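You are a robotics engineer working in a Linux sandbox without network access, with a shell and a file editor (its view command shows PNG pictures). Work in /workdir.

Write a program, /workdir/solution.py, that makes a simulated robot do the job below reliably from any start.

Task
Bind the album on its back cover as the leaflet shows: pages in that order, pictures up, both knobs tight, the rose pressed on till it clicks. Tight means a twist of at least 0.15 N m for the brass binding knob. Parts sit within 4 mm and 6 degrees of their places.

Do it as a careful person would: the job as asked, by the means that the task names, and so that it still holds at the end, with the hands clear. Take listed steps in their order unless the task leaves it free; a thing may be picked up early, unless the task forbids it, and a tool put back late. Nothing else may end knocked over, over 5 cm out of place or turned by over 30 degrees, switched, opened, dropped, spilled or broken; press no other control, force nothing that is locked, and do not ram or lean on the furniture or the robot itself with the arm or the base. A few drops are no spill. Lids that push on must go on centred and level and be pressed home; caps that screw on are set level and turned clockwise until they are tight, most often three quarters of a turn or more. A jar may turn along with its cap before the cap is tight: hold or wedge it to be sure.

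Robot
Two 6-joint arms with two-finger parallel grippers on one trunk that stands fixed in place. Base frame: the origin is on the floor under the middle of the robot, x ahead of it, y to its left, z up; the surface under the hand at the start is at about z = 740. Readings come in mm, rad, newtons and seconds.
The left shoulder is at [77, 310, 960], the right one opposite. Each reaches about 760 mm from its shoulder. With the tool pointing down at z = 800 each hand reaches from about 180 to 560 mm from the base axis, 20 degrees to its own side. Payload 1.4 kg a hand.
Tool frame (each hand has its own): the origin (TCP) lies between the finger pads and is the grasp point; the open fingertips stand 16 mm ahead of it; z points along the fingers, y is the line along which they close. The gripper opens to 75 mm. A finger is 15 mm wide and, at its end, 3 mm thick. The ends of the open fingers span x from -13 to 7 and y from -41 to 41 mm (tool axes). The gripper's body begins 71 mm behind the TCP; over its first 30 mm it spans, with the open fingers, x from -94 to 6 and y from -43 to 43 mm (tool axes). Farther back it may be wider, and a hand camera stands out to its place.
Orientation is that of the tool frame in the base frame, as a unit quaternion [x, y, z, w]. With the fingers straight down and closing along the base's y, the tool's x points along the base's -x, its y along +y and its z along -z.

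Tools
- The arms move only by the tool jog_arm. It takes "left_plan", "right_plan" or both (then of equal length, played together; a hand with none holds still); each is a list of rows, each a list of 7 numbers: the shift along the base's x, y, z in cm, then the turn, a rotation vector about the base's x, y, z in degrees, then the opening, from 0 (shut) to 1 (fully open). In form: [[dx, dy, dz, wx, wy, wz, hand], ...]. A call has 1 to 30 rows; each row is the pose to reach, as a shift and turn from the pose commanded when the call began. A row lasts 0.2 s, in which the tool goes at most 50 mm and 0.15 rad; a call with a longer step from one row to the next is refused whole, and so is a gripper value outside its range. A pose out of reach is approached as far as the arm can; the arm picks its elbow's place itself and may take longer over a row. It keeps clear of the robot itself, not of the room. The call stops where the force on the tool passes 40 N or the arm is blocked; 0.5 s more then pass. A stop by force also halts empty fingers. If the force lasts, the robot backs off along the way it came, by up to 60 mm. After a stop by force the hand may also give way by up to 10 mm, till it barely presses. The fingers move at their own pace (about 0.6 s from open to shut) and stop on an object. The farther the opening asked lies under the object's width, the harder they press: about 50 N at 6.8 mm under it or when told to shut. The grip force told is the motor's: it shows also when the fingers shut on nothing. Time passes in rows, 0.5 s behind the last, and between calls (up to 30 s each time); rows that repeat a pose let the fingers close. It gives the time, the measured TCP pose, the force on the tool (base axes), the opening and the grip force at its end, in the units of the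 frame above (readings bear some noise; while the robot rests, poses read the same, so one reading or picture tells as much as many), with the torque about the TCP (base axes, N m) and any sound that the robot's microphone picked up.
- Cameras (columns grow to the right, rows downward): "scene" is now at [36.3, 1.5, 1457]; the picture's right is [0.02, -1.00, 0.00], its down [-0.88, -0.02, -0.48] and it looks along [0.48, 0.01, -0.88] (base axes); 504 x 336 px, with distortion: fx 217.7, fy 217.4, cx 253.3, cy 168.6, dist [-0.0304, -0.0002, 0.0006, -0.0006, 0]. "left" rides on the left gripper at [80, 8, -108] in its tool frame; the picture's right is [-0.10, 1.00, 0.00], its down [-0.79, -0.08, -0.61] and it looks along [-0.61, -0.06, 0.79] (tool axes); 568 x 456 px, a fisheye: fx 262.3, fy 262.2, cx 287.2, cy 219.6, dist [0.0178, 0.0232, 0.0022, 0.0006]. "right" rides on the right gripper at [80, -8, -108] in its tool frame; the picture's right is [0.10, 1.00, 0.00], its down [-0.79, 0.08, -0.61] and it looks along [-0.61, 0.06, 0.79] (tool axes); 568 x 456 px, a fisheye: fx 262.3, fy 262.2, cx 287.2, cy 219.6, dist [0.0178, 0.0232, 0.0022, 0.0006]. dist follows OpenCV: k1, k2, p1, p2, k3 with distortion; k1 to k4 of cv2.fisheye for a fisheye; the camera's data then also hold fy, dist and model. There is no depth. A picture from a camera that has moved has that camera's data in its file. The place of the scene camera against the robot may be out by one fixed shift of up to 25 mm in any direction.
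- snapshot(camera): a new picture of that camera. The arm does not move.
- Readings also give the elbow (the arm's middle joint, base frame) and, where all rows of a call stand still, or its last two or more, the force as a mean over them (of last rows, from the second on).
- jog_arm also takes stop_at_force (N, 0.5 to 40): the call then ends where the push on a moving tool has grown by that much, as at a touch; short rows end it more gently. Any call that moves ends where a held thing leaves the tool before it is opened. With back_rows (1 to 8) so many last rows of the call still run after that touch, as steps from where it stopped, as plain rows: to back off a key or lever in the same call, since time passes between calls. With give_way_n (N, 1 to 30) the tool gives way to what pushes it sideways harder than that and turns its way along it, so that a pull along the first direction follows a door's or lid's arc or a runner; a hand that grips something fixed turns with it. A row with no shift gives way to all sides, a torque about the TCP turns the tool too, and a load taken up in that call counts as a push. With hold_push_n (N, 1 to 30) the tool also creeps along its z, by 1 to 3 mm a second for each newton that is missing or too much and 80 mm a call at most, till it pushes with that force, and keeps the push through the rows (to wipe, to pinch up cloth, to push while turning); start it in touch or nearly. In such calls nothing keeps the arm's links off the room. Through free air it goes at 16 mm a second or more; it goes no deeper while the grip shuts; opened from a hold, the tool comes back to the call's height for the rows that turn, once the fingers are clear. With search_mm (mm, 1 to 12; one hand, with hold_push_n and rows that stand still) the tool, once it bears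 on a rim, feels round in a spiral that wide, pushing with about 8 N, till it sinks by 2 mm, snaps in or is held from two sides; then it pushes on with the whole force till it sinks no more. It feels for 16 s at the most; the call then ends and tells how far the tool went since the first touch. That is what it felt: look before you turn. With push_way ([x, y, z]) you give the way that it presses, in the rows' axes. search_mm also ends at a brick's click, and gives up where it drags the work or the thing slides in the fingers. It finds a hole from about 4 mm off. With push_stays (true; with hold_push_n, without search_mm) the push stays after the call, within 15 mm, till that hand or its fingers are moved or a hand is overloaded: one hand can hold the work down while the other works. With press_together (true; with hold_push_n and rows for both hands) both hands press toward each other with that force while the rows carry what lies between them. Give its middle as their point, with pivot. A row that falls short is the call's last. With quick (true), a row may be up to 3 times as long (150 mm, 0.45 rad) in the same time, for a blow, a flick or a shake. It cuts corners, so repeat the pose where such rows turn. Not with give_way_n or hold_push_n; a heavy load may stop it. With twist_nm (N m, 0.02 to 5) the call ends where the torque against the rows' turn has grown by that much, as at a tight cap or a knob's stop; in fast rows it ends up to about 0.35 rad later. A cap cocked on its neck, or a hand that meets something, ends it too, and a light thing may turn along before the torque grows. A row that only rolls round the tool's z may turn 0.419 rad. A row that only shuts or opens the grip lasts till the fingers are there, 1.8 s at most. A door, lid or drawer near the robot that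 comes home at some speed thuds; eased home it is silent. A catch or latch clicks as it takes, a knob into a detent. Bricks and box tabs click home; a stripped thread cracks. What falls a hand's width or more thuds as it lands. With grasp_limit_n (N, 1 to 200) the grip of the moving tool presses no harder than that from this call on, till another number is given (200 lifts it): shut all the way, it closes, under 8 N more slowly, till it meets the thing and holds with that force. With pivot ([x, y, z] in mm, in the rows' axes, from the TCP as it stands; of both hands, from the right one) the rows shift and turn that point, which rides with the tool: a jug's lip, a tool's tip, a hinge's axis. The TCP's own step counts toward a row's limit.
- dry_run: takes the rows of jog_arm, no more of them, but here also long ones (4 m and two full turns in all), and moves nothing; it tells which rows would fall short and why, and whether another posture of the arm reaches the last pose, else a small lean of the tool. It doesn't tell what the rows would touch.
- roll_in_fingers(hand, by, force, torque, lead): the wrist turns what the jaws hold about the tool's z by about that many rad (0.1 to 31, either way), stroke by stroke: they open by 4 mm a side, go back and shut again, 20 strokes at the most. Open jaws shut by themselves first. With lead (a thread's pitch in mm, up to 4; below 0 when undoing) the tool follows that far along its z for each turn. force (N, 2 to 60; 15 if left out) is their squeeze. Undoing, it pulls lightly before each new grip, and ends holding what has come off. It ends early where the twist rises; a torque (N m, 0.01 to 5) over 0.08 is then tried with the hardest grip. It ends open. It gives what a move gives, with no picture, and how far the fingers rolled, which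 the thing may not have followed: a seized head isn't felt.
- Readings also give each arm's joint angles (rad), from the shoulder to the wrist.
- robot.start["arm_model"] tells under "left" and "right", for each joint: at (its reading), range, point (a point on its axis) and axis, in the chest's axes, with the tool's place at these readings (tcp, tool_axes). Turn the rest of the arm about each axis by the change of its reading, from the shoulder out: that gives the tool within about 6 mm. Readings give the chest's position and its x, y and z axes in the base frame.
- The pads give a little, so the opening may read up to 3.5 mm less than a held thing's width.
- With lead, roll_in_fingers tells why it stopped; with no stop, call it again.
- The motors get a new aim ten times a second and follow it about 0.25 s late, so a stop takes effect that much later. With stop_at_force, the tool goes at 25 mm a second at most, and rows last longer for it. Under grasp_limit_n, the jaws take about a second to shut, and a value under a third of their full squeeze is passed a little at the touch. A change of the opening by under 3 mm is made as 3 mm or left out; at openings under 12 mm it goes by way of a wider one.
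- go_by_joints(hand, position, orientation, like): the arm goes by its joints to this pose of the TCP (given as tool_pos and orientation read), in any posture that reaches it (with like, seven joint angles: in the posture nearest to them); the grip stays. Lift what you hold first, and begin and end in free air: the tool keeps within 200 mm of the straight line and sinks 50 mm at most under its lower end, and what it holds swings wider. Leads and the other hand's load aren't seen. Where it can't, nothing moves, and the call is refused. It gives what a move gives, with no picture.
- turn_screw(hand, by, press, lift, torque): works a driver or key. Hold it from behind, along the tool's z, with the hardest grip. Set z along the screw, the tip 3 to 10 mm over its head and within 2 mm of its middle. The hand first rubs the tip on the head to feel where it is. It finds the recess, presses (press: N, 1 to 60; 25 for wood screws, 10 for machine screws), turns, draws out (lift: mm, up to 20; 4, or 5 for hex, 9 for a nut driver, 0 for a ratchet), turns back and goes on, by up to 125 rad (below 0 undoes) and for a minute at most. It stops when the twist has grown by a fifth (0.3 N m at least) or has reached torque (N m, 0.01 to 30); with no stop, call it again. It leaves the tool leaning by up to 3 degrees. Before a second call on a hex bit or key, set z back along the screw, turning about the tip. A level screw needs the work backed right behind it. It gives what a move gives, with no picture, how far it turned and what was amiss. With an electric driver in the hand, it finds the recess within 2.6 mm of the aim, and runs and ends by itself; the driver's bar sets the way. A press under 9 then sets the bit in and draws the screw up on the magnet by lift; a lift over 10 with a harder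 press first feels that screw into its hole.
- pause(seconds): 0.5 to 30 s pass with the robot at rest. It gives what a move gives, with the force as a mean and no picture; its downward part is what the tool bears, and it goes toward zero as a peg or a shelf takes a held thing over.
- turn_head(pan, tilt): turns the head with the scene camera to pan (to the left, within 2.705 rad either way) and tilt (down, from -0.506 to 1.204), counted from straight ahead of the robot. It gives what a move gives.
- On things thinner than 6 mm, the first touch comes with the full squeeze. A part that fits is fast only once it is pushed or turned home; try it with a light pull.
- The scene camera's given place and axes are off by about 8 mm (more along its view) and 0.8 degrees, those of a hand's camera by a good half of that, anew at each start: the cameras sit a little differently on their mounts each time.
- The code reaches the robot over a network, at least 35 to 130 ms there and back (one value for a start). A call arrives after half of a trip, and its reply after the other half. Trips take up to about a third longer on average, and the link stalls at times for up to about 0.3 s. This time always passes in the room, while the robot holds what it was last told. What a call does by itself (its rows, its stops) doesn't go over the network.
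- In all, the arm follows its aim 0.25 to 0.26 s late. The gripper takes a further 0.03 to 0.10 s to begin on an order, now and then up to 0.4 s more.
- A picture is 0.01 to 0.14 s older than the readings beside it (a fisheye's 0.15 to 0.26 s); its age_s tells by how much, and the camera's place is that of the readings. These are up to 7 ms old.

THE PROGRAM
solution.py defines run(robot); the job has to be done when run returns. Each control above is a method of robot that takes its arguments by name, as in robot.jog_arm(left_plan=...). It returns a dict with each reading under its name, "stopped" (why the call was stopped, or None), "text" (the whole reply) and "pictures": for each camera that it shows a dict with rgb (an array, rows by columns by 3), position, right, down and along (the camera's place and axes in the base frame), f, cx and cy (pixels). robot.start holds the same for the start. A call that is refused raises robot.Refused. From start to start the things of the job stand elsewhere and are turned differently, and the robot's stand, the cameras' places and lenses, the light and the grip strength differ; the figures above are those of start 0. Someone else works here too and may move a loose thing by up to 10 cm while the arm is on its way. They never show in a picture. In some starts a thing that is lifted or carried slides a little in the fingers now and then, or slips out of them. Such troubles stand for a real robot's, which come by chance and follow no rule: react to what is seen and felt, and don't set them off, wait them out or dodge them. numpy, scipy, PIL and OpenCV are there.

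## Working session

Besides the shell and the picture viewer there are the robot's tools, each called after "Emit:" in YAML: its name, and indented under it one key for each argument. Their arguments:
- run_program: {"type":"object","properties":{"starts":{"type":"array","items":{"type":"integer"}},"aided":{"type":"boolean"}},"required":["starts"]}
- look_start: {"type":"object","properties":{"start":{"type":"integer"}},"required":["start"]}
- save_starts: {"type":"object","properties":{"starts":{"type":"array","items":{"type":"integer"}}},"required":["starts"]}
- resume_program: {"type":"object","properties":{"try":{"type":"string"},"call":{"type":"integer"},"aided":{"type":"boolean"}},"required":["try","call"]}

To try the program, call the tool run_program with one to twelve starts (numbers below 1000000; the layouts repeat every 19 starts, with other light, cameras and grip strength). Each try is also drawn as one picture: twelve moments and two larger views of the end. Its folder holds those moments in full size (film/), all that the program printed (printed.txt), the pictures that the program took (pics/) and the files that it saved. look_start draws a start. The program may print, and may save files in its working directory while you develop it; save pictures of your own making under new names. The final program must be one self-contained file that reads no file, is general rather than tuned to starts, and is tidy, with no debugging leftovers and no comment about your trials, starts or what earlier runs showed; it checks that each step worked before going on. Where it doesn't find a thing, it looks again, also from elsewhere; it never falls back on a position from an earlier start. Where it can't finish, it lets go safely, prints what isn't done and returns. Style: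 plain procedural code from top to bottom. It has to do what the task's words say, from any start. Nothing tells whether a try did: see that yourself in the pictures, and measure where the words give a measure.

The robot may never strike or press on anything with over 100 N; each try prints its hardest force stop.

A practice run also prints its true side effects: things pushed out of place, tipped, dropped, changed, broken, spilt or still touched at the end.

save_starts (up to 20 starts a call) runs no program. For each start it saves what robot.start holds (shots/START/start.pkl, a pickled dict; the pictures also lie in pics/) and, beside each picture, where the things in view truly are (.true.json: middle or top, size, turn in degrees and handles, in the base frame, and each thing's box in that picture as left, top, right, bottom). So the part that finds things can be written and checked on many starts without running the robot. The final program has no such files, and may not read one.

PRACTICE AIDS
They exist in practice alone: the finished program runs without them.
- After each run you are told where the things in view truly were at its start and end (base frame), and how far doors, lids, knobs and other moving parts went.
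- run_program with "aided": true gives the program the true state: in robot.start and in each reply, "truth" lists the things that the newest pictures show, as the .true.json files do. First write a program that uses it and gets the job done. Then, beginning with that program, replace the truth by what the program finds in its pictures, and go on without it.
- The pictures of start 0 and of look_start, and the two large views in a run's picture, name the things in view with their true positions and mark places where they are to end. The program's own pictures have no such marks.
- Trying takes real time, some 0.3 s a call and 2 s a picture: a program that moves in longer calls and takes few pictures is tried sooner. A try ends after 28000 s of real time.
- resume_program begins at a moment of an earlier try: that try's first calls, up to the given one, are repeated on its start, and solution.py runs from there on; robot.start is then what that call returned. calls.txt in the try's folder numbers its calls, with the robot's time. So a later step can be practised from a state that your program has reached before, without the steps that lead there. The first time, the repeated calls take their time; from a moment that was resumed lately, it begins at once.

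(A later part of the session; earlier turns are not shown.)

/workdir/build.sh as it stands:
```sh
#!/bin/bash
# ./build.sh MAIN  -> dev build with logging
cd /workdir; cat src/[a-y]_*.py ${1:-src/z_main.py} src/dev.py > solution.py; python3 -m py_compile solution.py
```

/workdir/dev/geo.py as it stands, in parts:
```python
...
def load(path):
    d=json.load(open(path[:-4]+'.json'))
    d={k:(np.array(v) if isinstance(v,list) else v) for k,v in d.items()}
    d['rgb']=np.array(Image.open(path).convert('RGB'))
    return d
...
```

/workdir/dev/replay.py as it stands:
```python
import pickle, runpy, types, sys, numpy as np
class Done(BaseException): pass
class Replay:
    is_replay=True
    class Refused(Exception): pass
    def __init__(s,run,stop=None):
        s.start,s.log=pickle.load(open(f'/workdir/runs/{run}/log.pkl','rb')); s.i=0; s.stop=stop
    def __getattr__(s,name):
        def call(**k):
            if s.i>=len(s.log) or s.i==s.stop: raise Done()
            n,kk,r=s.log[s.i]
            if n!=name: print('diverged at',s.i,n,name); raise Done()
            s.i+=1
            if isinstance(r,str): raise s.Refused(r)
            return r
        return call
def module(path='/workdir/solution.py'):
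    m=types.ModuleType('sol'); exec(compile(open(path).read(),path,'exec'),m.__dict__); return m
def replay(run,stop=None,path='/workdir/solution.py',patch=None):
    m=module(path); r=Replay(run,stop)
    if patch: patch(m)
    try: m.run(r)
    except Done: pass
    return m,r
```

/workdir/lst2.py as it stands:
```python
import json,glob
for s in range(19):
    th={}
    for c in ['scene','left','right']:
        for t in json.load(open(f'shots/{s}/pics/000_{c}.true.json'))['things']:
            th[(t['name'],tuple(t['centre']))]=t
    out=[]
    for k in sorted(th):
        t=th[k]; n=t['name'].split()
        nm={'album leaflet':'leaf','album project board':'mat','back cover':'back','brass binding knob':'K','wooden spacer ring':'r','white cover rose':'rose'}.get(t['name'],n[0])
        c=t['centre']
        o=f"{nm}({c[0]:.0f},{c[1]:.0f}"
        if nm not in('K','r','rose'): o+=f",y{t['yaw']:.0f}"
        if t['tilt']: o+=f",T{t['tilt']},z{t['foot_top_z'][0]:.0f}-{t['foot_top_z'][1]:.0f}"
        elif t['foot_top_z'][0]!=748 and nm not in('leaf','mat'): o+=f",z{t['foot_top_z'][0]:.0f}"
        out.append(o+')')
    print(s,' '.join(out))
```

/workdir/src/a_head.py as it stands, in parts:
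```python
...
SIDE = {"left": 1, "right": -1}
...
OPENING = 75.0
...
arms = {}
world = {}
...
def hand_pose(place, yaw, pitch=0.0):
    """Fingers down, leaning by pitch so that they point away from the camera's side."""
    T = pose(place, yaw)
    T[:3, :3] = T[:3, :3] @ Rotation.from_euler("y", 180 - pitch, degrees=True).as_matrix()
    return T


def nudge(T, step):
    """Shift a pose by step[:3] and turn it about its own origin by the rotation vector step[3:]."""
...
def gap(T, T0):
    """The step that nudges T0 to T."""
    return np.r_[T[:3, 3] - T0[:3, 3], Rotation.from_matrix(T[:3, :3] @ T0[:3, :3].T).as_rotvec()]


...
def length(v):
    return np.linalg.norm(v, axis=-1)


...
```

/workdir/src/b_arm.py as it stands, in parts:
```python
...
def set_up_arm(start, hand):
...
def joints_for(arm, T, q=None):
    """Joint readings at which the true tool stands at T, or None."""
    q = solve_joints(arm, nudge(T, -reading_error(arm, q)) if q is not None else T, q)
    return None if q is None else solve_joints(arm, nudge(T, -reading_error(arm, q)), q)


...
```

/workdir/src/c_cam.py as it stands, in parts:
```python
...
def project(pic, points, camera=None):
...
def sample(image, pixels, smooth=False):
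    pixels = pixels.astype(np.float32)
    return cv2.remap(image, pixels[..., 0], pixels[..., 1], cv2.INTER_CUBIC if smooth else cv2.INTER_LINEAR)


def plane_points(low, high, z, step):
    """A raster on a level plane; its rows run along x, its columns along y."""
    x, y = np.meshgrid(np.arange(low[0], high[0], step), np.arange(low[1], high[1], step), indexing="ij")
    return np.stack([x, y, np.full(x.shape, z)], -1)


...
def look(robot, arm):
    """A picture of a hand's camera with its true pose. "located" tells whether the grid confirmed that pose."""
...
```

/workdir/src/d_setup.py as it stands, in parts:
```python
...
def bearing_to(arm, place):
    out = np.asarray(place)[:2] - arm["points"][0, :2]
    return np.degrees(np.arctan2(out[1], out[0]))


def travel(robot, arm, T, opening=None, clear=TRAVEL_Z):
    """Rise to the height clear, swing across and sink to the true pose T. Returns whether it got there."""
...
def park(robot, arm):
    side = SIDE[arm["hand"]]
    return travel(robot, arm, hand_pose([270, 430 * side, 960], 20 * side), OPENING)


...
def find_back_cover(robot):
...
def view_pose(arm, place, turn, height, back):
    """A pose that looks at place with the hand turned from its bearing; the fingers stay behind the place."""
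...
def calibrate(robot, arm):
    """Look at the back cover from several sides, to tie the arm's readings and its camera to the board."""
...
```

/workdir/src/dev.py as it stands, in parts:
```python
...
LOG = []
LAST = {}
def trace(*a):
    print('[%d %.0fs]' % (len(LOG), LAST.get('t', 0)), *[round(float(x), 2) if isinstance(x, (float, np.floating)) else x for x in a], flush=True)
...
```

```bash
cd /workdir && python3 lst2.py; nproc; free -g; cat dev/sheet.py dev/plot.py; df -h /workdir
```

```text
0 leaf(712,6,y-81) mat(405,0,y-90) back(450,0,y-90) K(366,337) K(461,128) purple(343,-303,y180) red(378,-162,y-2) teal(345,220,y-90) rose(566,-268) r(299,-16) r(309,115) r(318,345) r(418,111) r(526,177) r(543,111) yellow(583,377,y39,T5,z740-765)
1 leaf(706,-49,y-88) mat(405,0,y-90) back(450,0,y-90) K(490,402) K(539,96) purple(338,-273,y76) red(495,-220,y-90) teal(345,220,y-90) rose(508,-393) r(306,-131) r(309,101) r(360,-95) r(366,-39) r(396,326) r(549,-44) yellow(495,220,y-90)
2 leaf(732,-103,y-92) mat(455,0,y-90) back(500,0,y-90) K(440,404) K(598,93) purple(396,-249,y-91) red(545,-220,y-90) teal(395,220,y-90) rose(557,-419) r(341,-70) r(376,119) r(396,-141) r(425,-363) r(429,339) r(453,114) yellow(602,407,y-97)
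3 mat(455,0,y-90) back(500,0,y-90) K(511,376) K(588,351) purple(401,-294,y-96) red(545,-220,y-90) teal(396,307,y-97) rose(558,-353) r(323,73) r(333,-177) r(351,-86) r(398,62) r(419,-81) r(596,-37) yellow(545,220,y-90)
4 mat(455,0,y-90) back(500,0,y-90) K(534,418) K(564,147) purple(395,-220,y-90) red(558,-178,y-90) teal(395,220,y-90) rose(392,-364) r(329,-39) r(341,106) r(347,10) r(422,107) r(446,-104) r(480,-227) yellow(635,317,y77,T6,z740-765)
5 leaf(642,102,y-89) mat(355,100,y-90) back(400,100,y-90) K(438,527,T27,z738-764) K(524,503) purple(280,-94,y-87) red(492,-206,y-95) teal(295,320,y-90) rose(468,-335,T45,z729-775) r(245,56) r(252,192) r(311,80) r(380,-63) r(381,-279) r(479,203) yellow(445,320,y-90)
6 leaf(726,-32,y-90) mat(455,50,y-90) back(500,50,y-90) K(513,415) K(621,406) purple(432,-359,y-40) red(545,-170,y-90) teal(395,270,y-90) rose(592,-279) r(352,-121) r(382,72) r(401,-204) r(402,142) r(430,-138) r(594,149) yellow(545,270,y-90)
7 leaf(653,146,y-96) mat(355,150,y-90) back(400,150,y-90) K(473,538) K(531,579,T22,z739-761) purple(295,-70,y-90) red(507,-173,y92) teal(295,370,y-90) rose(411,-244) r(224,146) r(245,263) r(262,63) r(298,186) r(300,246) r(480,208) yellow(445,370,y-90)
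8 leaf(664,185,y-97) mat(355,150,y-90) back(400,150,y-90) K(445,547) K(499,549) purple(295,-70,y-90) red(445,-70,y-90) teal(295,370,y-90) rose(399,-284,z740) r(263,209) r(281,48) r(295,259) r(299,144) r(338,485) r(427,263) yellow(445,370,y-90)
9 leaf(720,91,y-96) mat(405,50,y-90) back(450,50,y-90) K(403,166) K(475,162) purple(335,-254,y92) red(574,-269,y-89) teal(345,270,y-90) rose(535,-112) r(307,4) r(340,-60) r(342,58) r(442,402) r(461,-75) r(535,45) yellow(483,281,y77)
10 leaf(706,69,y-95) mat(405,100,y-90) back(450,100,y-90) K(464,438) K(589,362,z740) purple(345,-120,y-90) red(495,-120,y-90) teal(345,320,y-90) rose(499,-314) r(309,10) r(363,475) r(367,76) r(377,207) r(391,-10) r(497,-6) yellow(495,320,y-90)
11 mat(455,150,y-90) back(500,150,y-90) K(406,551) K(487,553) purple(395,-70,y-90) red(545,-70,y-90) teal(395,370,y-90) rose(408,-200) r(335,125) r(349,222) r(367,35) r(394,249) r(434,257) r(496,35) yellow(545,370,y-90)
12 leaf(701,109,y-97) mat(405,200,y-90) back(450,200,y-90) K(342,554) K(581,462,T30,z738-765) purple(342,14,y95) red(495,-20,y-90) teal(345,420,y-90) rose(518,-188) r(291,189) r(303,-102) r(310,309) r(332,201) r(507,86) r(545,267) yellow(495,420,y-90)
13 leaf(700,109,y-85) mat(405,100,y-90) back(450,100,y-90) K(400,451) K(633,371,z740) purple(356,-129,y86) red(566,-284,y92) teal(348,340,y91) rose(414,-252) r(305,57) r(339,188) r(344,144) r(349,89) r(395,-17) r(542,104) yellow(495,320,y-90)
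14 leaf(658,11,y-88) mat(355,50,y-90) back(400,50,y-90) K(279,152) K(498,427) purple(295,-170,y-90) red(445,-170,y-90) teal(303,296,y-107) rose(410,-344) r(286,12) r(302,-52) r(310,94) r(323,156) r(358,154) r(495,1) yellow(445,270,y-90)
15 mat(505,50,y-90) back(550,50,y-90) K(417,143) K(508,163) purple(445,-211,y-74) red(595,-170,y-90) teal(433,339,y-75) rose(591,-336) r(388,-58) r(411,225) r(424,78) r(465,53) r(548,180) r(649,115) yellow(643,371,y12)
16 leaf(690,118,y-86) mat(405,100,y-90) back(450,100,y-90) K(300,287) K(383,245) purple(347,-204,y-77) red(495,-120,y-90) teal(329,396,y83) rose(463,-332,z740) r(273,82) r(274,8) r(278,-57) r(325,-13) r(328,190) r(354,57) yellow(495,320,y-90)
17 leaf(655,57,y-95) mat(355,50,y-90) back(400,50,y-90) K(300,389) K(319,468) purple(295,-170,y-90) red(513,-305,y57) teal(295,270,y-90) rose(351,-340) r(224,-59) r(269,163) r(346,163) r(395,-151) r(447,161) r(471,-56) yellow(445,270,y-90)
18 mat(405,0,y-90) back(450,0,y-90) K(530,384) K(539,340) purple(352,-269,y104) red(551,-283,y178) teal(345,220,y-90) rose(529,-435,T45,z729-775) r(294,119) r(309,-107) r(345,320) r(407,108) r(445,118) r(446,-113) yellow(495,220,y-90)
2
               total        used        free      shared  buff/cache   available
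Mem:               3           0           3           0           0           3
Swap:              0           0           0
import sys
from PIL import Image, ImageDraw
# usage: sheet.py out cols scale [crop=l,t,r,b] files...
out,cols,sc=sys.argv[1],int(sys.argv[2]),float(sys.argv[3])
fs=sys.argv[4:]; crop=None
if fs[0].startswith('crop='): crop=tuple(int(x) for x in fs[0][5:].split(',')); fs=fs[1:]
ims=[]
for f in fs:
    im=Image.open(f).convert('RGB')
    if crop: im=im.crop(crop)
    im=im.resize((int(im.width*sc),int(im.height*sc)),Image.BICUBIC)
    ImageDraw.Draw(im).text((3,3),f.split('/')[-1][:-4],fill=(255,255,0))
    ims.append(im)
W=max(i.width for i in ims);H=max(i.height for i in ims)
sh=Image.new('RGB',(W*cols,H*((len(ims)+cols-1)//cols)))
for i,im in enumerate(ims): sh.paste(im,((i%cols)*W,(i//cols)*H))
sh.save(out)
import numpy as np, cv2
COL=dict(r=(0,0,220),g=(0,150,0),b=(220,0,0),k=(0,0,0),m=(200,0,200),c=(180,180,0))
def panel(series,W=650,H=300,title=''):
    im=np.full((H,W,3),255,np.uint8)
    S=[(np.arange(len(s[0])),np.array(s[0],float),s[1]) if len(s)==2 else (np.array(s[0],float),np.array(s[1],float),s[2]) for s in series]
    x0,x1=min(s[0].min() for s in S),max(s[0].max() for s in S);y0,y1=min(s[1].min() for s in S),max(s[1].max() for s in S)
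    f=lambda x,y:(int(45+(x-x0)/(x1-x0+1e-9)*(W-55)),int(H-20-(y-y0)/(y1-y0+1e-9)*(H-35)))
    def ticks(a,b):
        st=10**np.floor(np.log10((b-a+1e-9)/4)); st*= 5 if (b-a)/st>20 else 2 if (b-a)/st>10 else 1
        return np.arange(np.ceil(a/st)*st,b+1e-9,st)
    for y in ticks(y0,y1): cv2.line(im,f(x0,y),f(x1,y),(220,)*3); cv2.putText(im,f'{y:.3g}',(2,f(x0,y)[1]+4),0,0.4,(0,0,0))
    for x in ticks(x0,x1): cv2.line(im,f(x,y0),f(x,y1),(220,)*3); cv2.putText(im,f'{x:.3g}',(f(x,y0)[0]-8,H-5),0,0.4,(0,0,0))
    for x,y,st in S:
        P=[f(a,b) for a,b in zip(x,y)]
        if '-' in st: cv2.polylines(im,[np.array(P)],False,COL[st[0]],1,cv2.LINE_AA)
        if '.' in st:
            for p in P: cv2.circle(im,p,2,COL[st[0]],-1)
    cv2.putText(im,title,(50,12),0,0.45,(0,0,0)); return im
def save(ps,cols=1,name='/workdir/pics/a.png'):
    while len(ps)%cols: ps.append(ps[0]*0+255)
    cv2.imwrite(name,np.vstack([np.hstack(ps[i:i+cols]) for i in range(0,len(ps),cols)]))
Filesystem      Size  Used Avail Use% Mounted on
/dev/vda        252G  1.8G   80G   3% /
```

View /workdir/start0/pics/000_scene.png

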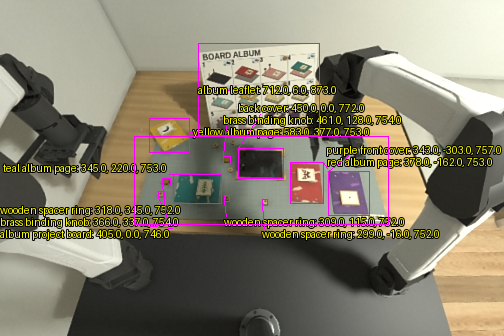

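```bash
cd /workdir && ls shots/5 shots/5/pics && python3 - <<'E'
import json
d=json.load(open('shots/5/pics/000_scene.true.json'))
for t in (d if isinstance(d,list) else d.get('things',d)):
    if any(w in t['name'] for w in ('rose','knob','purple','back','leaflet','board')): print(t)
E
cat runs/006_start5/printed.txt; ls runs/006_start5; cat lst2.py
```

```text
shots/5:
pics
start.pkl

shots/5/pics:
000_left.json
000_left.png
000_left.true.json
000_right.json
000_right.png
000_right.true.json
000_scene.json
000_scene.png
000_scene.true.json
{'name': 'purple front cover', 'centre': [280.0, -94.0, 757.0], 'size': [160.0, 115.0, 18.0], 'yaw': -87.0, 'tilt': 0, 'foot_top_z': [748.0, 766.0], 'box': [276, 170, 333, 214]}
{'name': 'brass binding knob', 'centre': [438.0, 527.0, 751.0], 'size': [25.0, 25.0, 12.0], 'yaw': 59.0, 'tilt': 27, 'foot_top_z': [738.0, 764.0], 'box': [123, 111, 131, 119]}
{'name': 'brass binding knob', 'centre': [524.0, 503.0, 754.0], 'size': [25.0, 25.0, 12.0], 'yaw': 91.0, 'tilt': 0, 'foot_top_z': [748.0, 760.0], 'box': [139, 92, 147, 99]}
{'name': 'white cover rose', 'centre': [468.0, -335.0, 752.0], 'size': [35.0, 35.0, 20.0], 'yaw': -163.0, 'tilt': 45, 'foot_top_z': [729.0, 775.0], 'box': [383, 146, 393, 155]}
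{'name': 'album project board', 'centre': [355.0, 100.0, 746.0], 'size': [840.0, 340.0, 12.0], 'yaw': -90.0, 'tilt': 0, 'foot_top_z': [740.0, 752.0], 'box': [98, 97, 383, 238]}
{'name': 'back cover', 'centre': [400.0, 100.0, 772.0], 'size': [160.0, 115.0, 49.0], 'yaw': -90.0, 'tilt': 0, 'foot_top_z': [748.0, 797.0], 'box': [219, 125, 276, 166]}
{'name': 'album leaflet', 'centre': [642.0, 102.0, 873.0], 'size': [420.0, 193.0, 265.0], 'yaw': -89.0, 'tilt': 0, 'foot_top_z': [740.0, 1005.0], 'box': [191, 0, 344, 118]}
[4 6s] True {'jig': array([422.5, 112.5]), 'board': array([377.5, 112.5])} [400.0, 100.0, 772.0]
[6 10s] calibrate left 0 0.79 35.97
[8 14s] calibrate left 45 0.91 49.72
[10 18s] calibrate left -45 0.65 41.11
[10 18s] left True [399.5  97.5] [ 3.09 -1.43 -4.65 -0.    0.    0.  ] [-0.84  0.02  0.07  0.19 -2.63  0.16]
[12 24s] True True 49.95 [ 1.38 -0.31  1.66 -0.07 -0.2  -0.03]
[14 27s] True True 47.51 [ 1.05  0.29  0.95 -0.02 -0.19  0.14]
[16 29s] True True 40.96 [-3.    1.36  1.13  0.    0.11  0.37]
[18 31s] True True 41.1 [-1.11  0.71  0.06 -0.08  0.04  0.15]
[21 40s] calibrate right 0 0.76 23.98
[23 44s] calibrate right 45 0.66 19.44
[25 49s] calibrate right -45 0.81 24.41
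[25 49s] right True [399.5  97.5] [-1.9   0.02  6.95 -0.   -0.    0.  ] [-0.   -0.12  0.34  0.05  0.58 -0.81]
[27 52s] True True 28.61 [ 2.22  1.62  1.4  -0.05 -0.37 -0.27]
[29 55s] True True 26.25 [ 0.48  2.64  0.53  0.4  -0.3   0.07]
[31 57s] True True 22.91 [0.69 0.91 0.62 0.29 0.13 0.06]
[33 60s] True True 27.79 [ 0.14 -1.46  0.24  0.23 -0.08 -0.03]
[34 64s] cpu 7.36
calls.txt
film
film.png
log.pkl
pics
printed.txt
solution.py
import json,glob
for s in range(19):
    th={}
    for c in ['scene','left','right']:
        for t in json.load(open(f'shots/{s}/pics/000_{c}.true.json'))['things']:
            th[(t['name'],tuple(t['centre']))]=t
    out=[]
    for k in sorted(th):
        t=th[k]; n=t['name'].split()
        nm={'album leaflet':'leaf','album project board':'mat','back cover':'back','brass binding knob':'K','wooden spacer ring':'r','white cover rose':'rose'}.get(t['name'],n[0])
        c=t['centre']
        o=f"{nm}({c[0]:.0f},{c[1]:.0f}"
        if nm not in('K','r','rose'): o+=f",y{t['yaw']:.0f}"
        if t['tilt']: o+=f",T{t['tilt']},z{t['foot_top_z'][0]:.0f}-{t['foot_top_z'][1]:.0f}"
        elif t['foot_top_z'][0]!=748 and nm not in('leaf','mat'): o+=f",z{t['foot_top_z'][0]:.0f}"
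        out.append(o+')')
    print(s,' '.join(out))
```

```bash
cd /workdir && cat > dev/main_survey.py <<'E'
def run(robot):
    for hand in SIDE: set_up_arm(robot.start, hand)
    for hand in SIDE: park(robot, arms[hand])
    trace(find_back_cover(robot), world)
    things = list(LAST.get('truth', []))
    for hand, arm in arms.items():
        got = calibrate(robot, arm)
        trace(hand, got is not None, world['jig'])
        side = SIDE[hand]
        for dx, dy, pitch in ((-110, 150, 0), (-110, 350, 0), (20, 380, 20), (20, 150, 20)):
            place = world['jig'] + [dx, dy * side]
            place[0] = max(place[0], 320)
            yaw = bearing_to(arm, place) / 2
            T = hand_pose([*place, 910], yaw, pitch)
            for k in range(10):
                q = joints_for(arm, T)
                if q is not None and q[2] > 0.6: break
                T = nudge(T, [-20, 0, 0])
            ok = travel(robot, arm, T, 0)
            pic = look(robot, arm)
        rings = 0
        for t in things:
            c = np.array(t['centre'])
            if (c[1] > 0) != (side > 0): continue
            if not any(w in t['name'] for w in ('knob', 'rose', 'purple', 'ring', 'yellow', 'red')): continue
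            if 'ring' in t['name']:
                rings += 1
                if rings > 1: continue
            for turn in ((0, 70, -70) if t['tilt'] or 'rose' in t['name'] else (0,)):
                T = view_pose(arm, c, turn, 810, 15)
                if T is None or not travel(robot, arm, T, OPENING, 830): continue
                pic = look(robot, arm)
                print(len(LOG), t['name'][:12], int(pic['score']), end='; ')
        park(robot, arm)
E
./build.sh dev/main_survey.py
```

```text
(no output)
```

Emit:
run_program:
  starts: [5,0,12,18]
  aided: true

```text
start 5: the program ran to its end; ended at 103 s after 58 calls; force stops 0; side effects: none; picture: runs/007_start5/film.png
truly, at the start (base frame, mm): red album page middle [492.0, -206.0, 753.0], turned -95.0 degrees; wooden spacer ring middle [479.0, 203.0, 752.0], turned 90.0 degrees; wooden spacer ring middle [380.0, -63.0, 752.0], turned 23.0 degrees; teal album page middle [295.0, 320.0, 753.0], turned -90.0 degrees; wooden spacer ring middle [252.0, 192.0, 752.0], turned 55.0 degrees; wooden spacer ring middle [311.0, 80.0, 752.0], turned -16.0 degrees; yellow album page middle [445.0, 320.0, 753.0], turned -90.0 degrees; wooden spacer ring middle [381.0, -279.0, 752.0], turned 173.0 degrees; wooden spacer ring middle [245.0, 56.0, 752.0], turned 73.0 degrees; purple front cover middle [280.0, -94.0, 757.0], turned -87.0 degrees; brass binding knob middle [438.0, 527.0, 751.0], turned 59.0 degrees; brass binding knob middle [524.0, 503.0, 754.0], turned 91.0 degrees; white cover rose middle [468.0, -335.0, 752.0], turned -163.0 degrees; album project board middle [355.0, 100.0, 746.0], turned -90.0 degrees; back cover middle [400.0, 100.0, 772.0], turned -90.0 degrees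; album leaflet middle [642.0, 102.0, 873.0], turned -89.0 degrees
truly, at the end (base frame, mm): red album page middle [492.0, -206.0, 753.0], turned -95.0 degrees; wooden spacer ring middle [479.0, 203.0, 752.0], turned 90.0 degrees; wooden spacer ring middle [380.0, -63.0, 752.0], turned 23.0 degrees; teal album page middle [295.0, 320.0, 753.0], turned -90.0 degrees; wooden spacer ring middle [252.0, 192.0, 752.0], turned 55.0 degrees; wooden spacer ring middle [311.0, 80.0, 752.0], turned -16.0 degrees; yellow album page middle [445.0, 320.0, 753.0], turned -90.0 degrees; wooden spacer ring middle [381.0, -279.0, 752.0], turned 173.0 degrees; wooden spacer ring middle [245.0, 56.0, 752.0], turned 73.0 degrees; purple front cover middle [280.0, -94.0, 757.0], turned -87.0 degrees; brass binding knob middle [438.0, 527.0, 751.0], turned 59.0 degrees; brass binding knob middle [524.0, 503.0, 754.0], turned 91.0 degrees; white cover rose middle [468.0, -335.0, 752.0], turned -163.0 degrees; album project board middle [355.0, 100.0, 746.0], turned -90.0 degrees; back cover middle [400.0, 100.0, 772.0], turned -90.0 degrees; folded teal t-shirt middle [521.0, -709.0, 770.0], turned -89.0 degrees
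[4 6s] True {'jig': array([422.5, 112.5]), 'board': array([377.5, 112.5])}
[6 10s] calibrate left 0 0.79 35.35
[8 14s] calibrate left 45 0.91 48.91
[10 18s] calibrate left -45 0.64 42.27
[10 18s] left True [401.5  96.5]
20 wooden space 41; 22 yellow album 66; 24 brass bindin 54; 26 brass bindin 63; 28 brass bindin 54; 30 brass bindin 51; [33 60s] calibrate right 0 0.77 24.72
[35 64s] calibrate right 45 0.66 18.68
[37 68s] calibrate right -45 0.82 23.81
[37 68s] right True [401.5  96.5]
47 red album pa 33; 49 wooden space 42; 51 purple front 34; 53 white cover  27; 55 white cover  24; 57 white cover  22; [58 103s] cpu 8.24

start 0: the program ran to its end; ended at 108 s after 58 calls; force stops 0; side effects: none; picture: runs/007_start0/film.png
truly, at the start (base frame, mm): red album page middle [378.0, -162.0, 753.0], turned -2.0 degrees; wooden spacer ring middle [318.0, 345.0, 752.0], turned -37.0 degrees; wooden spacer ring middle [418.0, 111.0, 752.0], turned -129.0 degrees; teal album page middle [345.0, 220.0, 753.0], turned -90.0 degrees; wooden spacer ring middle [526.0, 177.0, 752.0], turned 176.0 degrees; wooden spacer ring middle [309.0, 115.0, 752.0], turned 72.0 degrees; yellow album page middle [583.0, 377.0, 753.0], turned 39.0 degrees; wooden spacer ring middle [543.0, 111.0, 752.0], turned 146.0 degrees; wooden spacer ring middle [299.0, -16.0, 752.0], turned 69.0 degrees; purple front cover middle [343.0, -303.0, 757.0], turned 180.0 degrees; brass binding knob middle [366.0, 337.0, 754.0], turned -141.0 degrees; brass binding knob middle [461.0, 128.0, 754.0], turned 51.0 degrees; white cover rose middle [566.0, -268.0, 758.0], turned 95.0 degrees; album project board middle [405.0, 0.0, 746.0], turned -90.0 degrees; back cover middle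 [450.0, 0.0, 772.0], turned -90.0 degrees; album leaflet middle [712.0, 6.0, 873.0], turned -81.0 degrees
truly, at the end (base frame, mm): red album page middle [378.0, -162.0, 753.0], turned -2.0 degrees; wooden spacer ring middle [418.0, 111.0, 752.0], turned -129.0 degrees; teal album page middle [345.0, 220.0, 753.0], turned -90.0 degrees; wooden spacer ring middle [526.0, 177.0, 752.0], turned 176.0 degrees; wooden spacer ring middle [309.0, 115.0, 752.0], turned 72.0 degrees; yellow album page middle [583.0, 377.0, 753.0], turned 39.0 degrees; wooden spacer ring middle [543.0, 111.0, 752.0], turned 146.0 degrees; wooden spacer ring middle [299.0, -16.0, 752.0], turned 69.0 degrees; purple front cover middle [343.0, -303.0, 757.0], turned 180.0 degrees; brass binding knob middle [366.0, 337.0, 754.0], turned -141.0 degrees; brass binding knob middle [461.0, 128.0, 754.0], turned 51.0 degrees; white cover rose middle [566.0, -268.0, 758.0], turned 95.0 degrees
[4 6s] True {'jig': array([447.5, -15. ]), 'board': array([402.5, -15. ])}
[6 10s] calibrate left 0 0.74 29.78
[8 14s] calibrate left 45 0.82 34.87
[10 19s] calibrate left -45 0.61 30.02
[10 19s] left True [441.5 -11. ]
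20 wooden space 50; 22 yellow album 42; 24 yellow album 40; 26 yellow album 27; 28 brass bindin 45; 30 brass bindin 57; [33 62s] calibrate right 0 0.92 33.4
[35 66s] calibrate right 45 0.89 28.3
[37 71s] calibrate right -45 0.89 29.46
[37 71s] right True [441.5 -11. ]
47 red album pa 45; 49 wooden space 43; 51 purple front 35; 53 white cover  52; 55 white cover  43; 57 white cover  40; [58 108s] cpu 8.32

start 12: the program ran to its end; ended at 112 s after 58 calls; force stops 0; side effects: none; picture: runs/007_start12/film.png
truly, at the start (base frame, mm): red album page middle [495.0, -20.0, 753.0], turned -90.0 degrees; wooden spacer ring middle [332.0, 201.0, 752.0], turned -3.0 degrees; wooden spacer ring middle [507.0, 86.0, 752.0], turned 150.0 degrees; teal album page middle [345.0, 420.0, 753.0], turned -90.0 degrees; wooden spacer ring middle [545.0, 267.0, 752.0], turned 161.0 degrees; wooden spacer ring middle [303.0, -102.0, 752.0], turned -24.0 degrees; yellow album page middle [495.0, 420.0, 753.0], turned -90.0 degrees; wooden spacer ring middle [291.0, 189.0, 752.0], turned 90.0 degrees; wooden spacer ring middle [310.0, 309.0, 752.0], turned -130.0 degrees; purple front cover middle [342.0, 14.0, 757.0], turned 95.0 degrees; brass binding knob middle [581.0, 462.0, 751.0], turned 111.0 degrees; brass binding knob middle [342.0, 554.0, 754.0], turned 88.0 degrees; white cover rose middle [518.0, -188.0, 758.0], turned -10.0 degrees; album project board middle [405.0, 200.0, 746.0], turned -90.0 degrees; back cover middle [450.0, 200.0, 772.0], turned -90.0 degrees; album leaflet middle [701.0, 109.0, 873.0], turned -97.0 degrees
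truly, at the end (base frame, mm): red album page middle [495.0, -20.0, 753.0], turned -90.0 degrees; wooden spacer ring middle [332.0, 201.0, 752.0], turned -3.0 degrees; wooden spacer ring middle [507.0, 86.0, 752.0], turned 150.0 degrees; teal album page middle [345.0, 420.0, 753.0], turned -90.0 degrees; wooden spacer ring middle [545.0, 267.0, 752.0], turned 161.0 degrees; wooden spacer ring middle [303.0, -102.0, 752.0], turned -24.0 degrees; yellow album page middle [495.0, 420.0, 753.0], turned -90.0 degrees; wooden spacer ring middle [291.0, 189.0, 752.0], turned 90.0 degrees; wooden spacer ring middle [310.0, 309.0, 752.0], turned -130.0 degrees; purple front cover middle [342.0, 14.0, 757.0], turned 95.0 degrees; brass binding knob middle [652.0, 437.0, 746.0], turned 1.0 degrees; brass binding knob middle [342.0, 554.0, 754.0], turned 88.0 degrees; white cover rose middle [518.0, -188.0, 758.0], turned -10.0 degrees; album project board middle [405.0, 200.0, 746.0], turned -90.0 degrees; back cover middle [450.0, 200.0, 772.0], turned -90.0 degrees; folded teal t-shirt middle [571.0, -609.0, 770.0], turned -89.0 degrees
[4 8s] True {'jig': array([437.5, 205. ]), 'board': array([392.5, 205. ])}
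[6 11s] calibrate left 0 0.87 46.21
[8 14s] calibrate left 45 0.91 50.58
[10 18s] calibrate left -45 0.7 40.99
[10 18s] left True [443.5 200. ]
20 wooden space 77; 22 yellow album 71; 24 purple front 41; 26 brass bindin 46; 28 brass bindin 31; 30 brass bindin 50; 32 brass bindin 69; [35 71s] calibrate right 0 0.78 30.31
[37 75s] calibrate right 20 0.66 24.2
[39 78s] calibrate right -20 0.79 29.88
[39 78s] right True [443.5 200. ]
49 red album pa 41; 51 wooden space 60; 53 white cover  46; 55 white cover  42; 57 white cover  49; [58 112s] cpu 8.74

start 18: the program ran to its end; ended at 98 s after 56 calls; force stops 0; side effects: none; picture: runs/007_start18/film.png
truly, at the start (base frame, mm): red album page middle [551.0, -283.0, 753.0], turned 178.0 degrees; wooden spacer ring middle [294.0, 119.0, 752.0], turned -21.0 degrees; wooden spacer ring middle [345.0, 320.0, 752.0], turned 151.0 degrees; teal album page middle [345.0, 220.0, 753.0], turned -90.0 degrees; wooden spacer ring middle [309.0, -107.0, 752.0], turned -149.0 degrees; wooden spacer ring middle [407.0, 108.0, 752.0], turned -3.0 degrees; yellow album page middle [495.0, 220.0, 753.0], turned -90.0 degrees; wooden spacer ring middle [445.0, 118.0, 752.0], turned -98.0 degrees; wooden spacer ring middle [446.0, -113.0, 752.0], turned -99.0 degrees; purple front cover middle [352.0, -269.0, 757.0], turned 104.0 degrees; brass binding knob middle [530.0, 384.0, 754.0], turned -40.0 degrees; brass binding knob middle [539.0, 340.0, 754.0], turned -95.0 degrees; white cover rose middle [529.0, -435.0, 752.0], turned -125.0 degrees; album project board middle [405.0, 0.0, 746.0], turned -90.0 degrees; back cover middle [450.0, 0.0, 772.0], turned -90.0 degrees
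truly, at the end (base frame, mm): red album page middle [551.0, -283.0, 753.0], turned 178.0 degrees; wooden spacer ring middle [294.0, 119.0, 752.0], turned -21.0 degrees; wooden spacer ring middle [345.0, 320.0, 752.0], turned 151.0 degrees; teal album page middle [345.0, 220.0, 753.0], turned -90.0 degrees; wooden spacer ring middle [309.0, -107.0, 752.0], turned -149.0 degrees; wooden spacer ring middle [407.0, 108.0, 752.0], turned -3.0 degrees; yellow album page middle [495.0, 220.0, 753.0], turned -90.0 degrees; wooden spacer ring middle [445.0, 118.0, 752.0], turned -98.0 degrees; wooden spacer ring middle [446.0, -113.0, 752.0], turned -99.0 degrees; purple front cover middle [352.0, -269.0, 757.0], turned 104.0 degrees; brass binding knob middle [530.0, 384.0, 754.0], turned -40.0 degrees; brass binding knob middle [539.0, 340.0, 754.0], turned -95.0 degrees; white cover rose middle [529.0, -435.0, 752.0], turned -125.0 degrees
[4 6s] True {'jig': array([445.,   0.]), 'board': array([400.,   0.])}
[6 10s] calibrate left 0 0.71 44.42
[8 14s] calibrate left 45 0.82 40.89
[12 23s] calibrate left 20 0.77 41.59
[12 23s] left True [453.  10.]
22 wooden space 54; 24 yellow album 59; 26 brass bindin 60; 28 brass bindin 61; [31 52s] calibrate right 0 0.87 26.7
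[33 56s] calibrate right 45 0.89 22.71
[35 61s] calibrate right -45 0.88 26.92
[35 61s] right True [453.  10.]
45 red album pa 38; 47 wooden space 39; 49 purple front 38; 51 white cover  28; 53 white cover  24; 55 white cover  33; [56 98s] cpu 8.67
```

```bash
cd /workdir && ls runs/007_start5/pics | head -60 | tr '\n' ' '; python3 - <<'E'
import pickle,sys,numpy as np,cv2
sys.path.insert(0,'dev')
def get(run,i):
    s,l=pickle.load(open(f'runs/{run}/log.pkl','rb'))
    return [list(l[k-1][2]['pictures'].values())[0]['rgb'] for k in i]
ims=get('007_start5',[24,26,28,53,55,57])+get('007_start0',[53,55,51])+get('007_start18',[51,53,55])
ims=[cv2.resize(im[60:300,150:430],None,fx=1.5,fy=1.5,interpolation=cv2.INTER_CUBIC) for im in ims]
cv2.imwrite('pics/a.png',np.vstack([np.hstack(ims[i:i+3]) for i in range(0,12,3)])[...,::-1])
E
```

```text
000_left.json 000_left.png 000_right.json 000_right.png 000_scene.json 000_scene.png 005_scene.json 005_scene.png 007_left.json 007_left.png 010_left.json 010_left.png 012_left.json 012_left.png 015_left.json 015_left.png 017_left.json 017_left.png 019_left.json 019_left.png 022_left.json 022_left.png 024_left.json 024_left.png 027_left.json 027_left.png 029_left.json 029_left.png 032_left.json 032_left.png 035_left.json 035_left.png 037_left.json 037_left.png 041_right.json 041_right.png 044_right.json 044_right.png 046_right.json 046_right.png 049_right.json 049_right.png 051_right.json 051_right.png 053_right.json 053_right.png 056_right.json 056_right.png 058_right.json 058_right.png 061_right.json 061_right.png 063_right.json 063_right.png 066_right.json 066_right.png 068_right.json 068_right.png 071_right.json 071_right.png 
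```

View /workdir/pics/a.png

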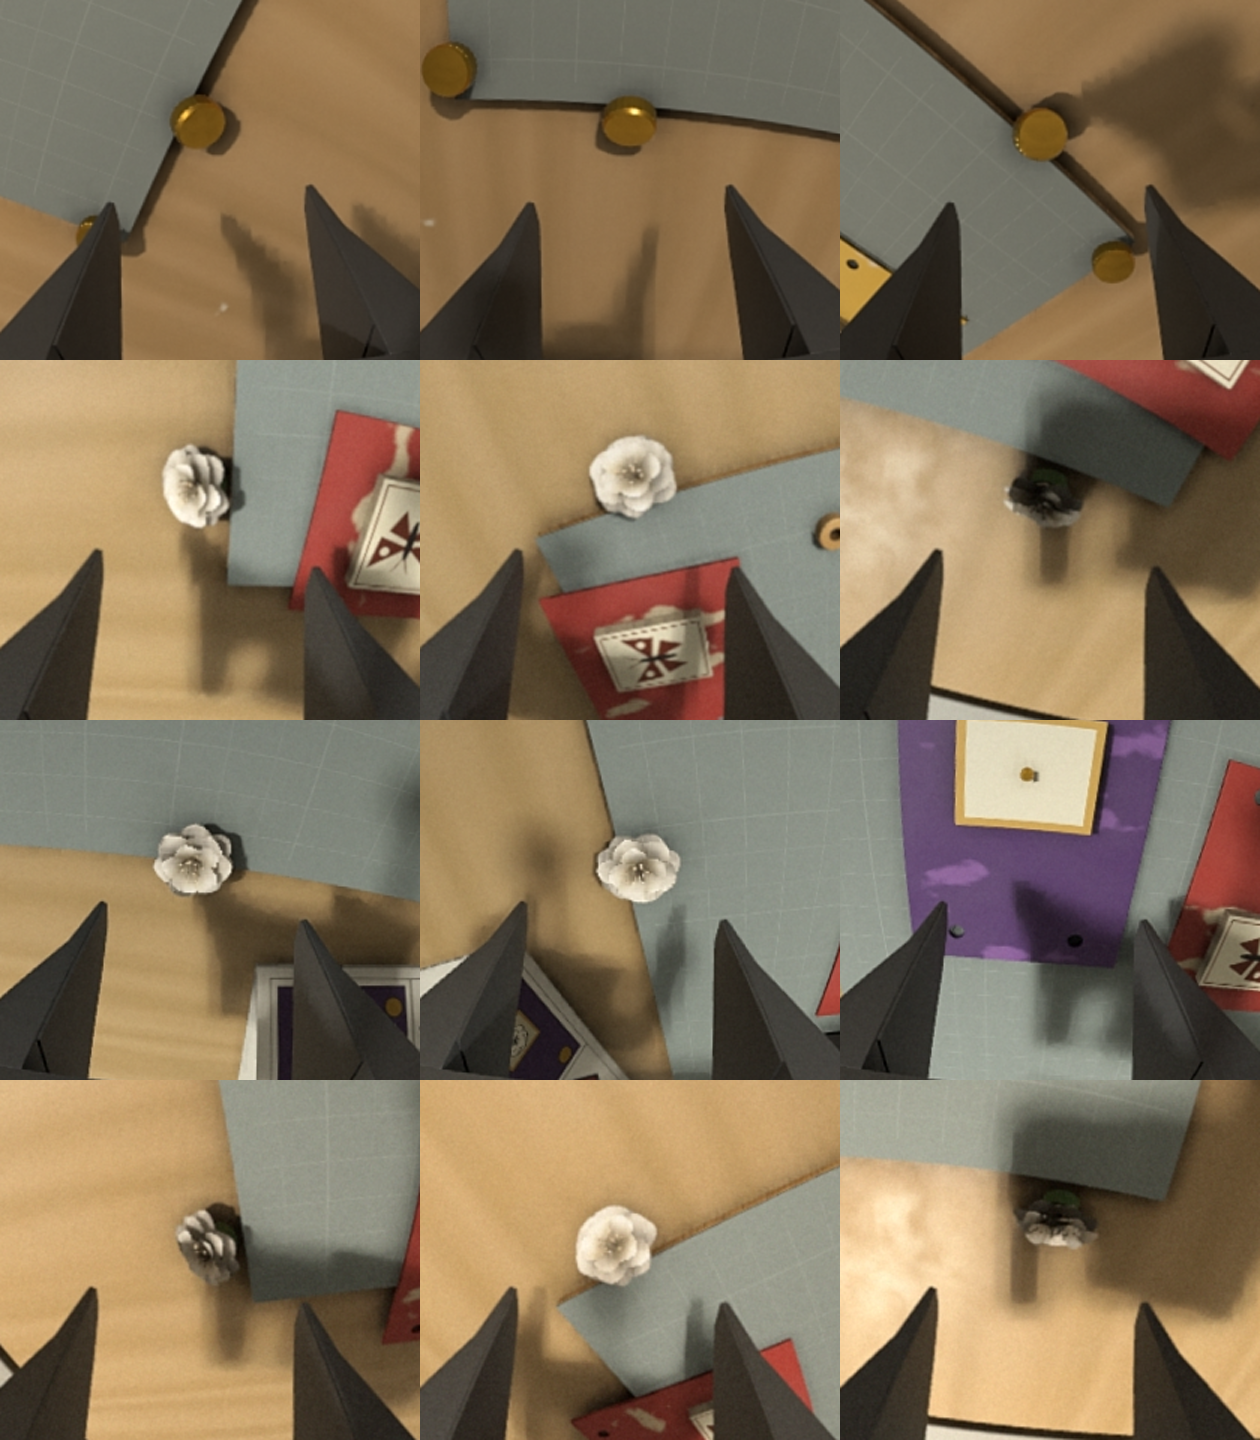

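```bash
cd /workdir
cat > dev/t13.py <<'E'
import sys; sys.path.insert(0,'/workdir/dev')
from replay import *
import pickle
for run in ['007_start5','007_start0','007_start12','007_start18']:
    rec=[];pics=[]
    def patch(m):
        m.trace=lambda *a:None
        m.print=lambda *a,**k:None
        s0=m.send
        def send(robot,arm,c,*a,**k):
            r=s0(robot,arm,c,*a,**k); rec.append((arm['hand'],arm['aim_q']-arm['q'],m.gap(arm['command'],arm['read']))); return r
        m.send=send
        k0=m.keep_sample
        def keep(arm,pic):
            k0(arm,pic); pics.append({k:v for k,v in pic.items() if k not in('colour','grey')}); pics[-1]['mount']=arm['mount']
        m.keep_sample=keep
    m,r=replay(run,patch=patch)
    for h in ('left','right'):
        a=np.array([x[1] for x in rec if x[0]==h])*1000;b=np.array([x[2] for x in rec if x[0]==h])
        print(run,h,'dq mean',a.mean(0).round(1),'sd',a.std(0).round(1),'dx',b.mean(0)[:3].round(1),b.std(0)[:3].round(1))
    pickle.dump((pics,m.world),open(f'/workdir/dev/pics_{run}.pkl','wb'))
print(m.arms['left']['limits'],m.arms['left']['points'],m.arms['left']['axes'],m.arms['left']['at'],m.arms['left']['home'])
E
rm dev/d10.pkl dev/views16.pkl; python3 dev/t13.py
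```

```text
007_start5 left dq mean [ 0.  -0.1  4.1 -2.5 -0.2  0.5] sd [ 3.4 10.1  9.5  6.8  3.8  4.5] dx [-0.7 -0.3 -1.4] [1.4 1.2 2.4]
007_start5 right dq mean [-1.4  2.4  0.3 -1.   0.6 -2.9] sd [3.1 7.  7.7 4.6 4.1 4.2] dx [-0.6 -0.5 -1.3] [1.4 1.3 1.9]
007_start0 left dq mean [-0.1  1.9  2.3 -1.  -1.9  1.7] sd [ 3.   8.3 10.6  5.8  3.2  3.9] dx [-0.5 -0.3 -1.4] [1.2 1.3 1.9]
007_start0 right dq mean [-1.   2.8 -0.  -1.  -2.1 -3. ] sd [3.1 6.2 7.4 5.7 4.1 4.4] dx [-0.2 -0.1 -1.1] [1.3 1.3 2. ]
007_start12 left dq mean [-1.6  3.4 -0.1 -0.5 -1.2 -1. ] sd [3.1 7.7 9.4 7.4 4.1 4.6] dx [-0.3  0.2 -1.6] [1.2 1.1 2.6]
007_start12 right dq mean [-0.6  2.3  0.8 -2.  -2.3 -2. ] sd [2.9 8.5 8.9 4.7 2.7 4.8] dx [-0.3  0.  -1.7] [1.6 1.1 2.2]
007_start18 left dq mean [ 1.1  0.9  1.1 -1.4  0.6 -0.1] sd [3.  7.8 7.9 5.2 3.8 3.7] dx [-0.4 -0.5 -0.8] [1.5 0.9 2.4]
007_start18 right dq mean [-0.   4.1 -0.5 -1.6 -0.  -1.2] sd [3.2 6.8 6.2 5.8 4.7 4.7] dx [-0.4  0.1 -1.5] [1.2 1.1 2.7]
[[-2.58  3.02]
 [-1.54  2.06]
 [ 0.03  3.05]
 [-1.54  1.54]
 [ 0.03  3.11]
 [-2.06  2.06]] [[  59.9  300.   919.1]
 [  78.3  307.8  960. ]
 [ 101.8  317.9 1222.8]
 [ 332.7  416.7 1199. ]
 [ 369.4  432.4 1125.3]
 [ 333.1  417.3 1089.7]] [[ 0.    0.   -1.  ]
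 [-0.39  0.92  0.  ]
 [-0.39  0.92  0.  ]
 [-0.39  0.92  0.  ]
 [ 0.92  0.39  0.01]
 [-0.   -0.01  1.  ]] [-0.4   0.1   1.81  1.23  1.58 -0.4 ] [[ -1.    -0.     0.   289.3 ]
 [ -0.     1.     0.01 418.8 ]
 [ -0.     0.01  -1.   958.7 ]
 [  0.     0.     0.     1.  ]]
```

```bash
cd /workdir && cat > dev/data.py <<'E'
import sys,pickle,json,numpy as np,cv2
sys.path.insert(0,'/workdir/dev')
from replay import module
np.set_printoptions(precision=2,suppress=True,linewidth=200)
def load(run):
    pics,world=pickle.load(open(f'/workdir/dev/pics_{run}.pkl','rb'))
    for p in pics:
        p['colour']=p['rgb'].astype(np.float32); p['grey']=p['colour']@np.array([.3,.55,.15],np.float32)
    s=int(run.split('start')[1])%19
    th={}
    for c in ['scene','left','right']:
        for t in json.load(open(f'/workdir/shots/{s}/pics/000_{c}.true.json'))['things']: th[(t['name'],tuple(t['centre']))]=t
    th=list(th.values())
    mat=[t for t in th if 'board' in t['name']][0]
    off=np.r_[world['board']-mat['centre'][:2],0]
    for t in th: t['centre']=np.array(t['centre'])+off
    return pics,world,th
def show(im,name='a'):
    cv2.imwrite(f'/workdir/pics/{name}.png',np.clip(im,0,255).astype(np.uint8)[...,::-1] if im.ndim==3 else np.clip(im,0,255).astype(np.uint8))
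def tile(ims,cols):
    H=max(i.shape[0] for i in ims);W=max(i.shape[1] for i in ims)
    out=np.zeros((H*((len(ims)+cols-1)//cols),W*cols,3),np.float32)
    for k,i in enumerate(ims):
        if i.ndim==2: i=np.dstack([i]*3)
        out[k//cols*H:k//cols*H+i.shape[0],k%cols*W:k%cols*W+i.shape[1]]=i
    return out
E
cat > dev/t14.py <<'E'
from data import *
m=module()
ims=[]
for run in ['007_start5','007_start0','007_start18']:
    pics,w,th=load(run)
    R=m.plane_points(w['jig']-[300,560],w['jig']+[300,560],753,1.0)
    acc=0;ws=1e-9
    for p in pics:
        if p['pose'][2,3]<960: continue
        px=m.project(p,R); seen=m.sample(p['free'].astype(np.float32),px)>0.99
        sight=R-p['pose'][:3,3]
        wt=seen*(200/m.length(sight))**8
        c=m.sample(p['colour'],px)*np.exp(-np.array([p['tint'][0],0,p['tint'][1]]))
        acc=acc+c*wt[...,None]; ws=ws+wt
    ims.append((acc/ws[...,None])[::-1,::-1])
show(tile(ims,1))
E
cd dev && python3 t14.py
```

```text
(no output)
```

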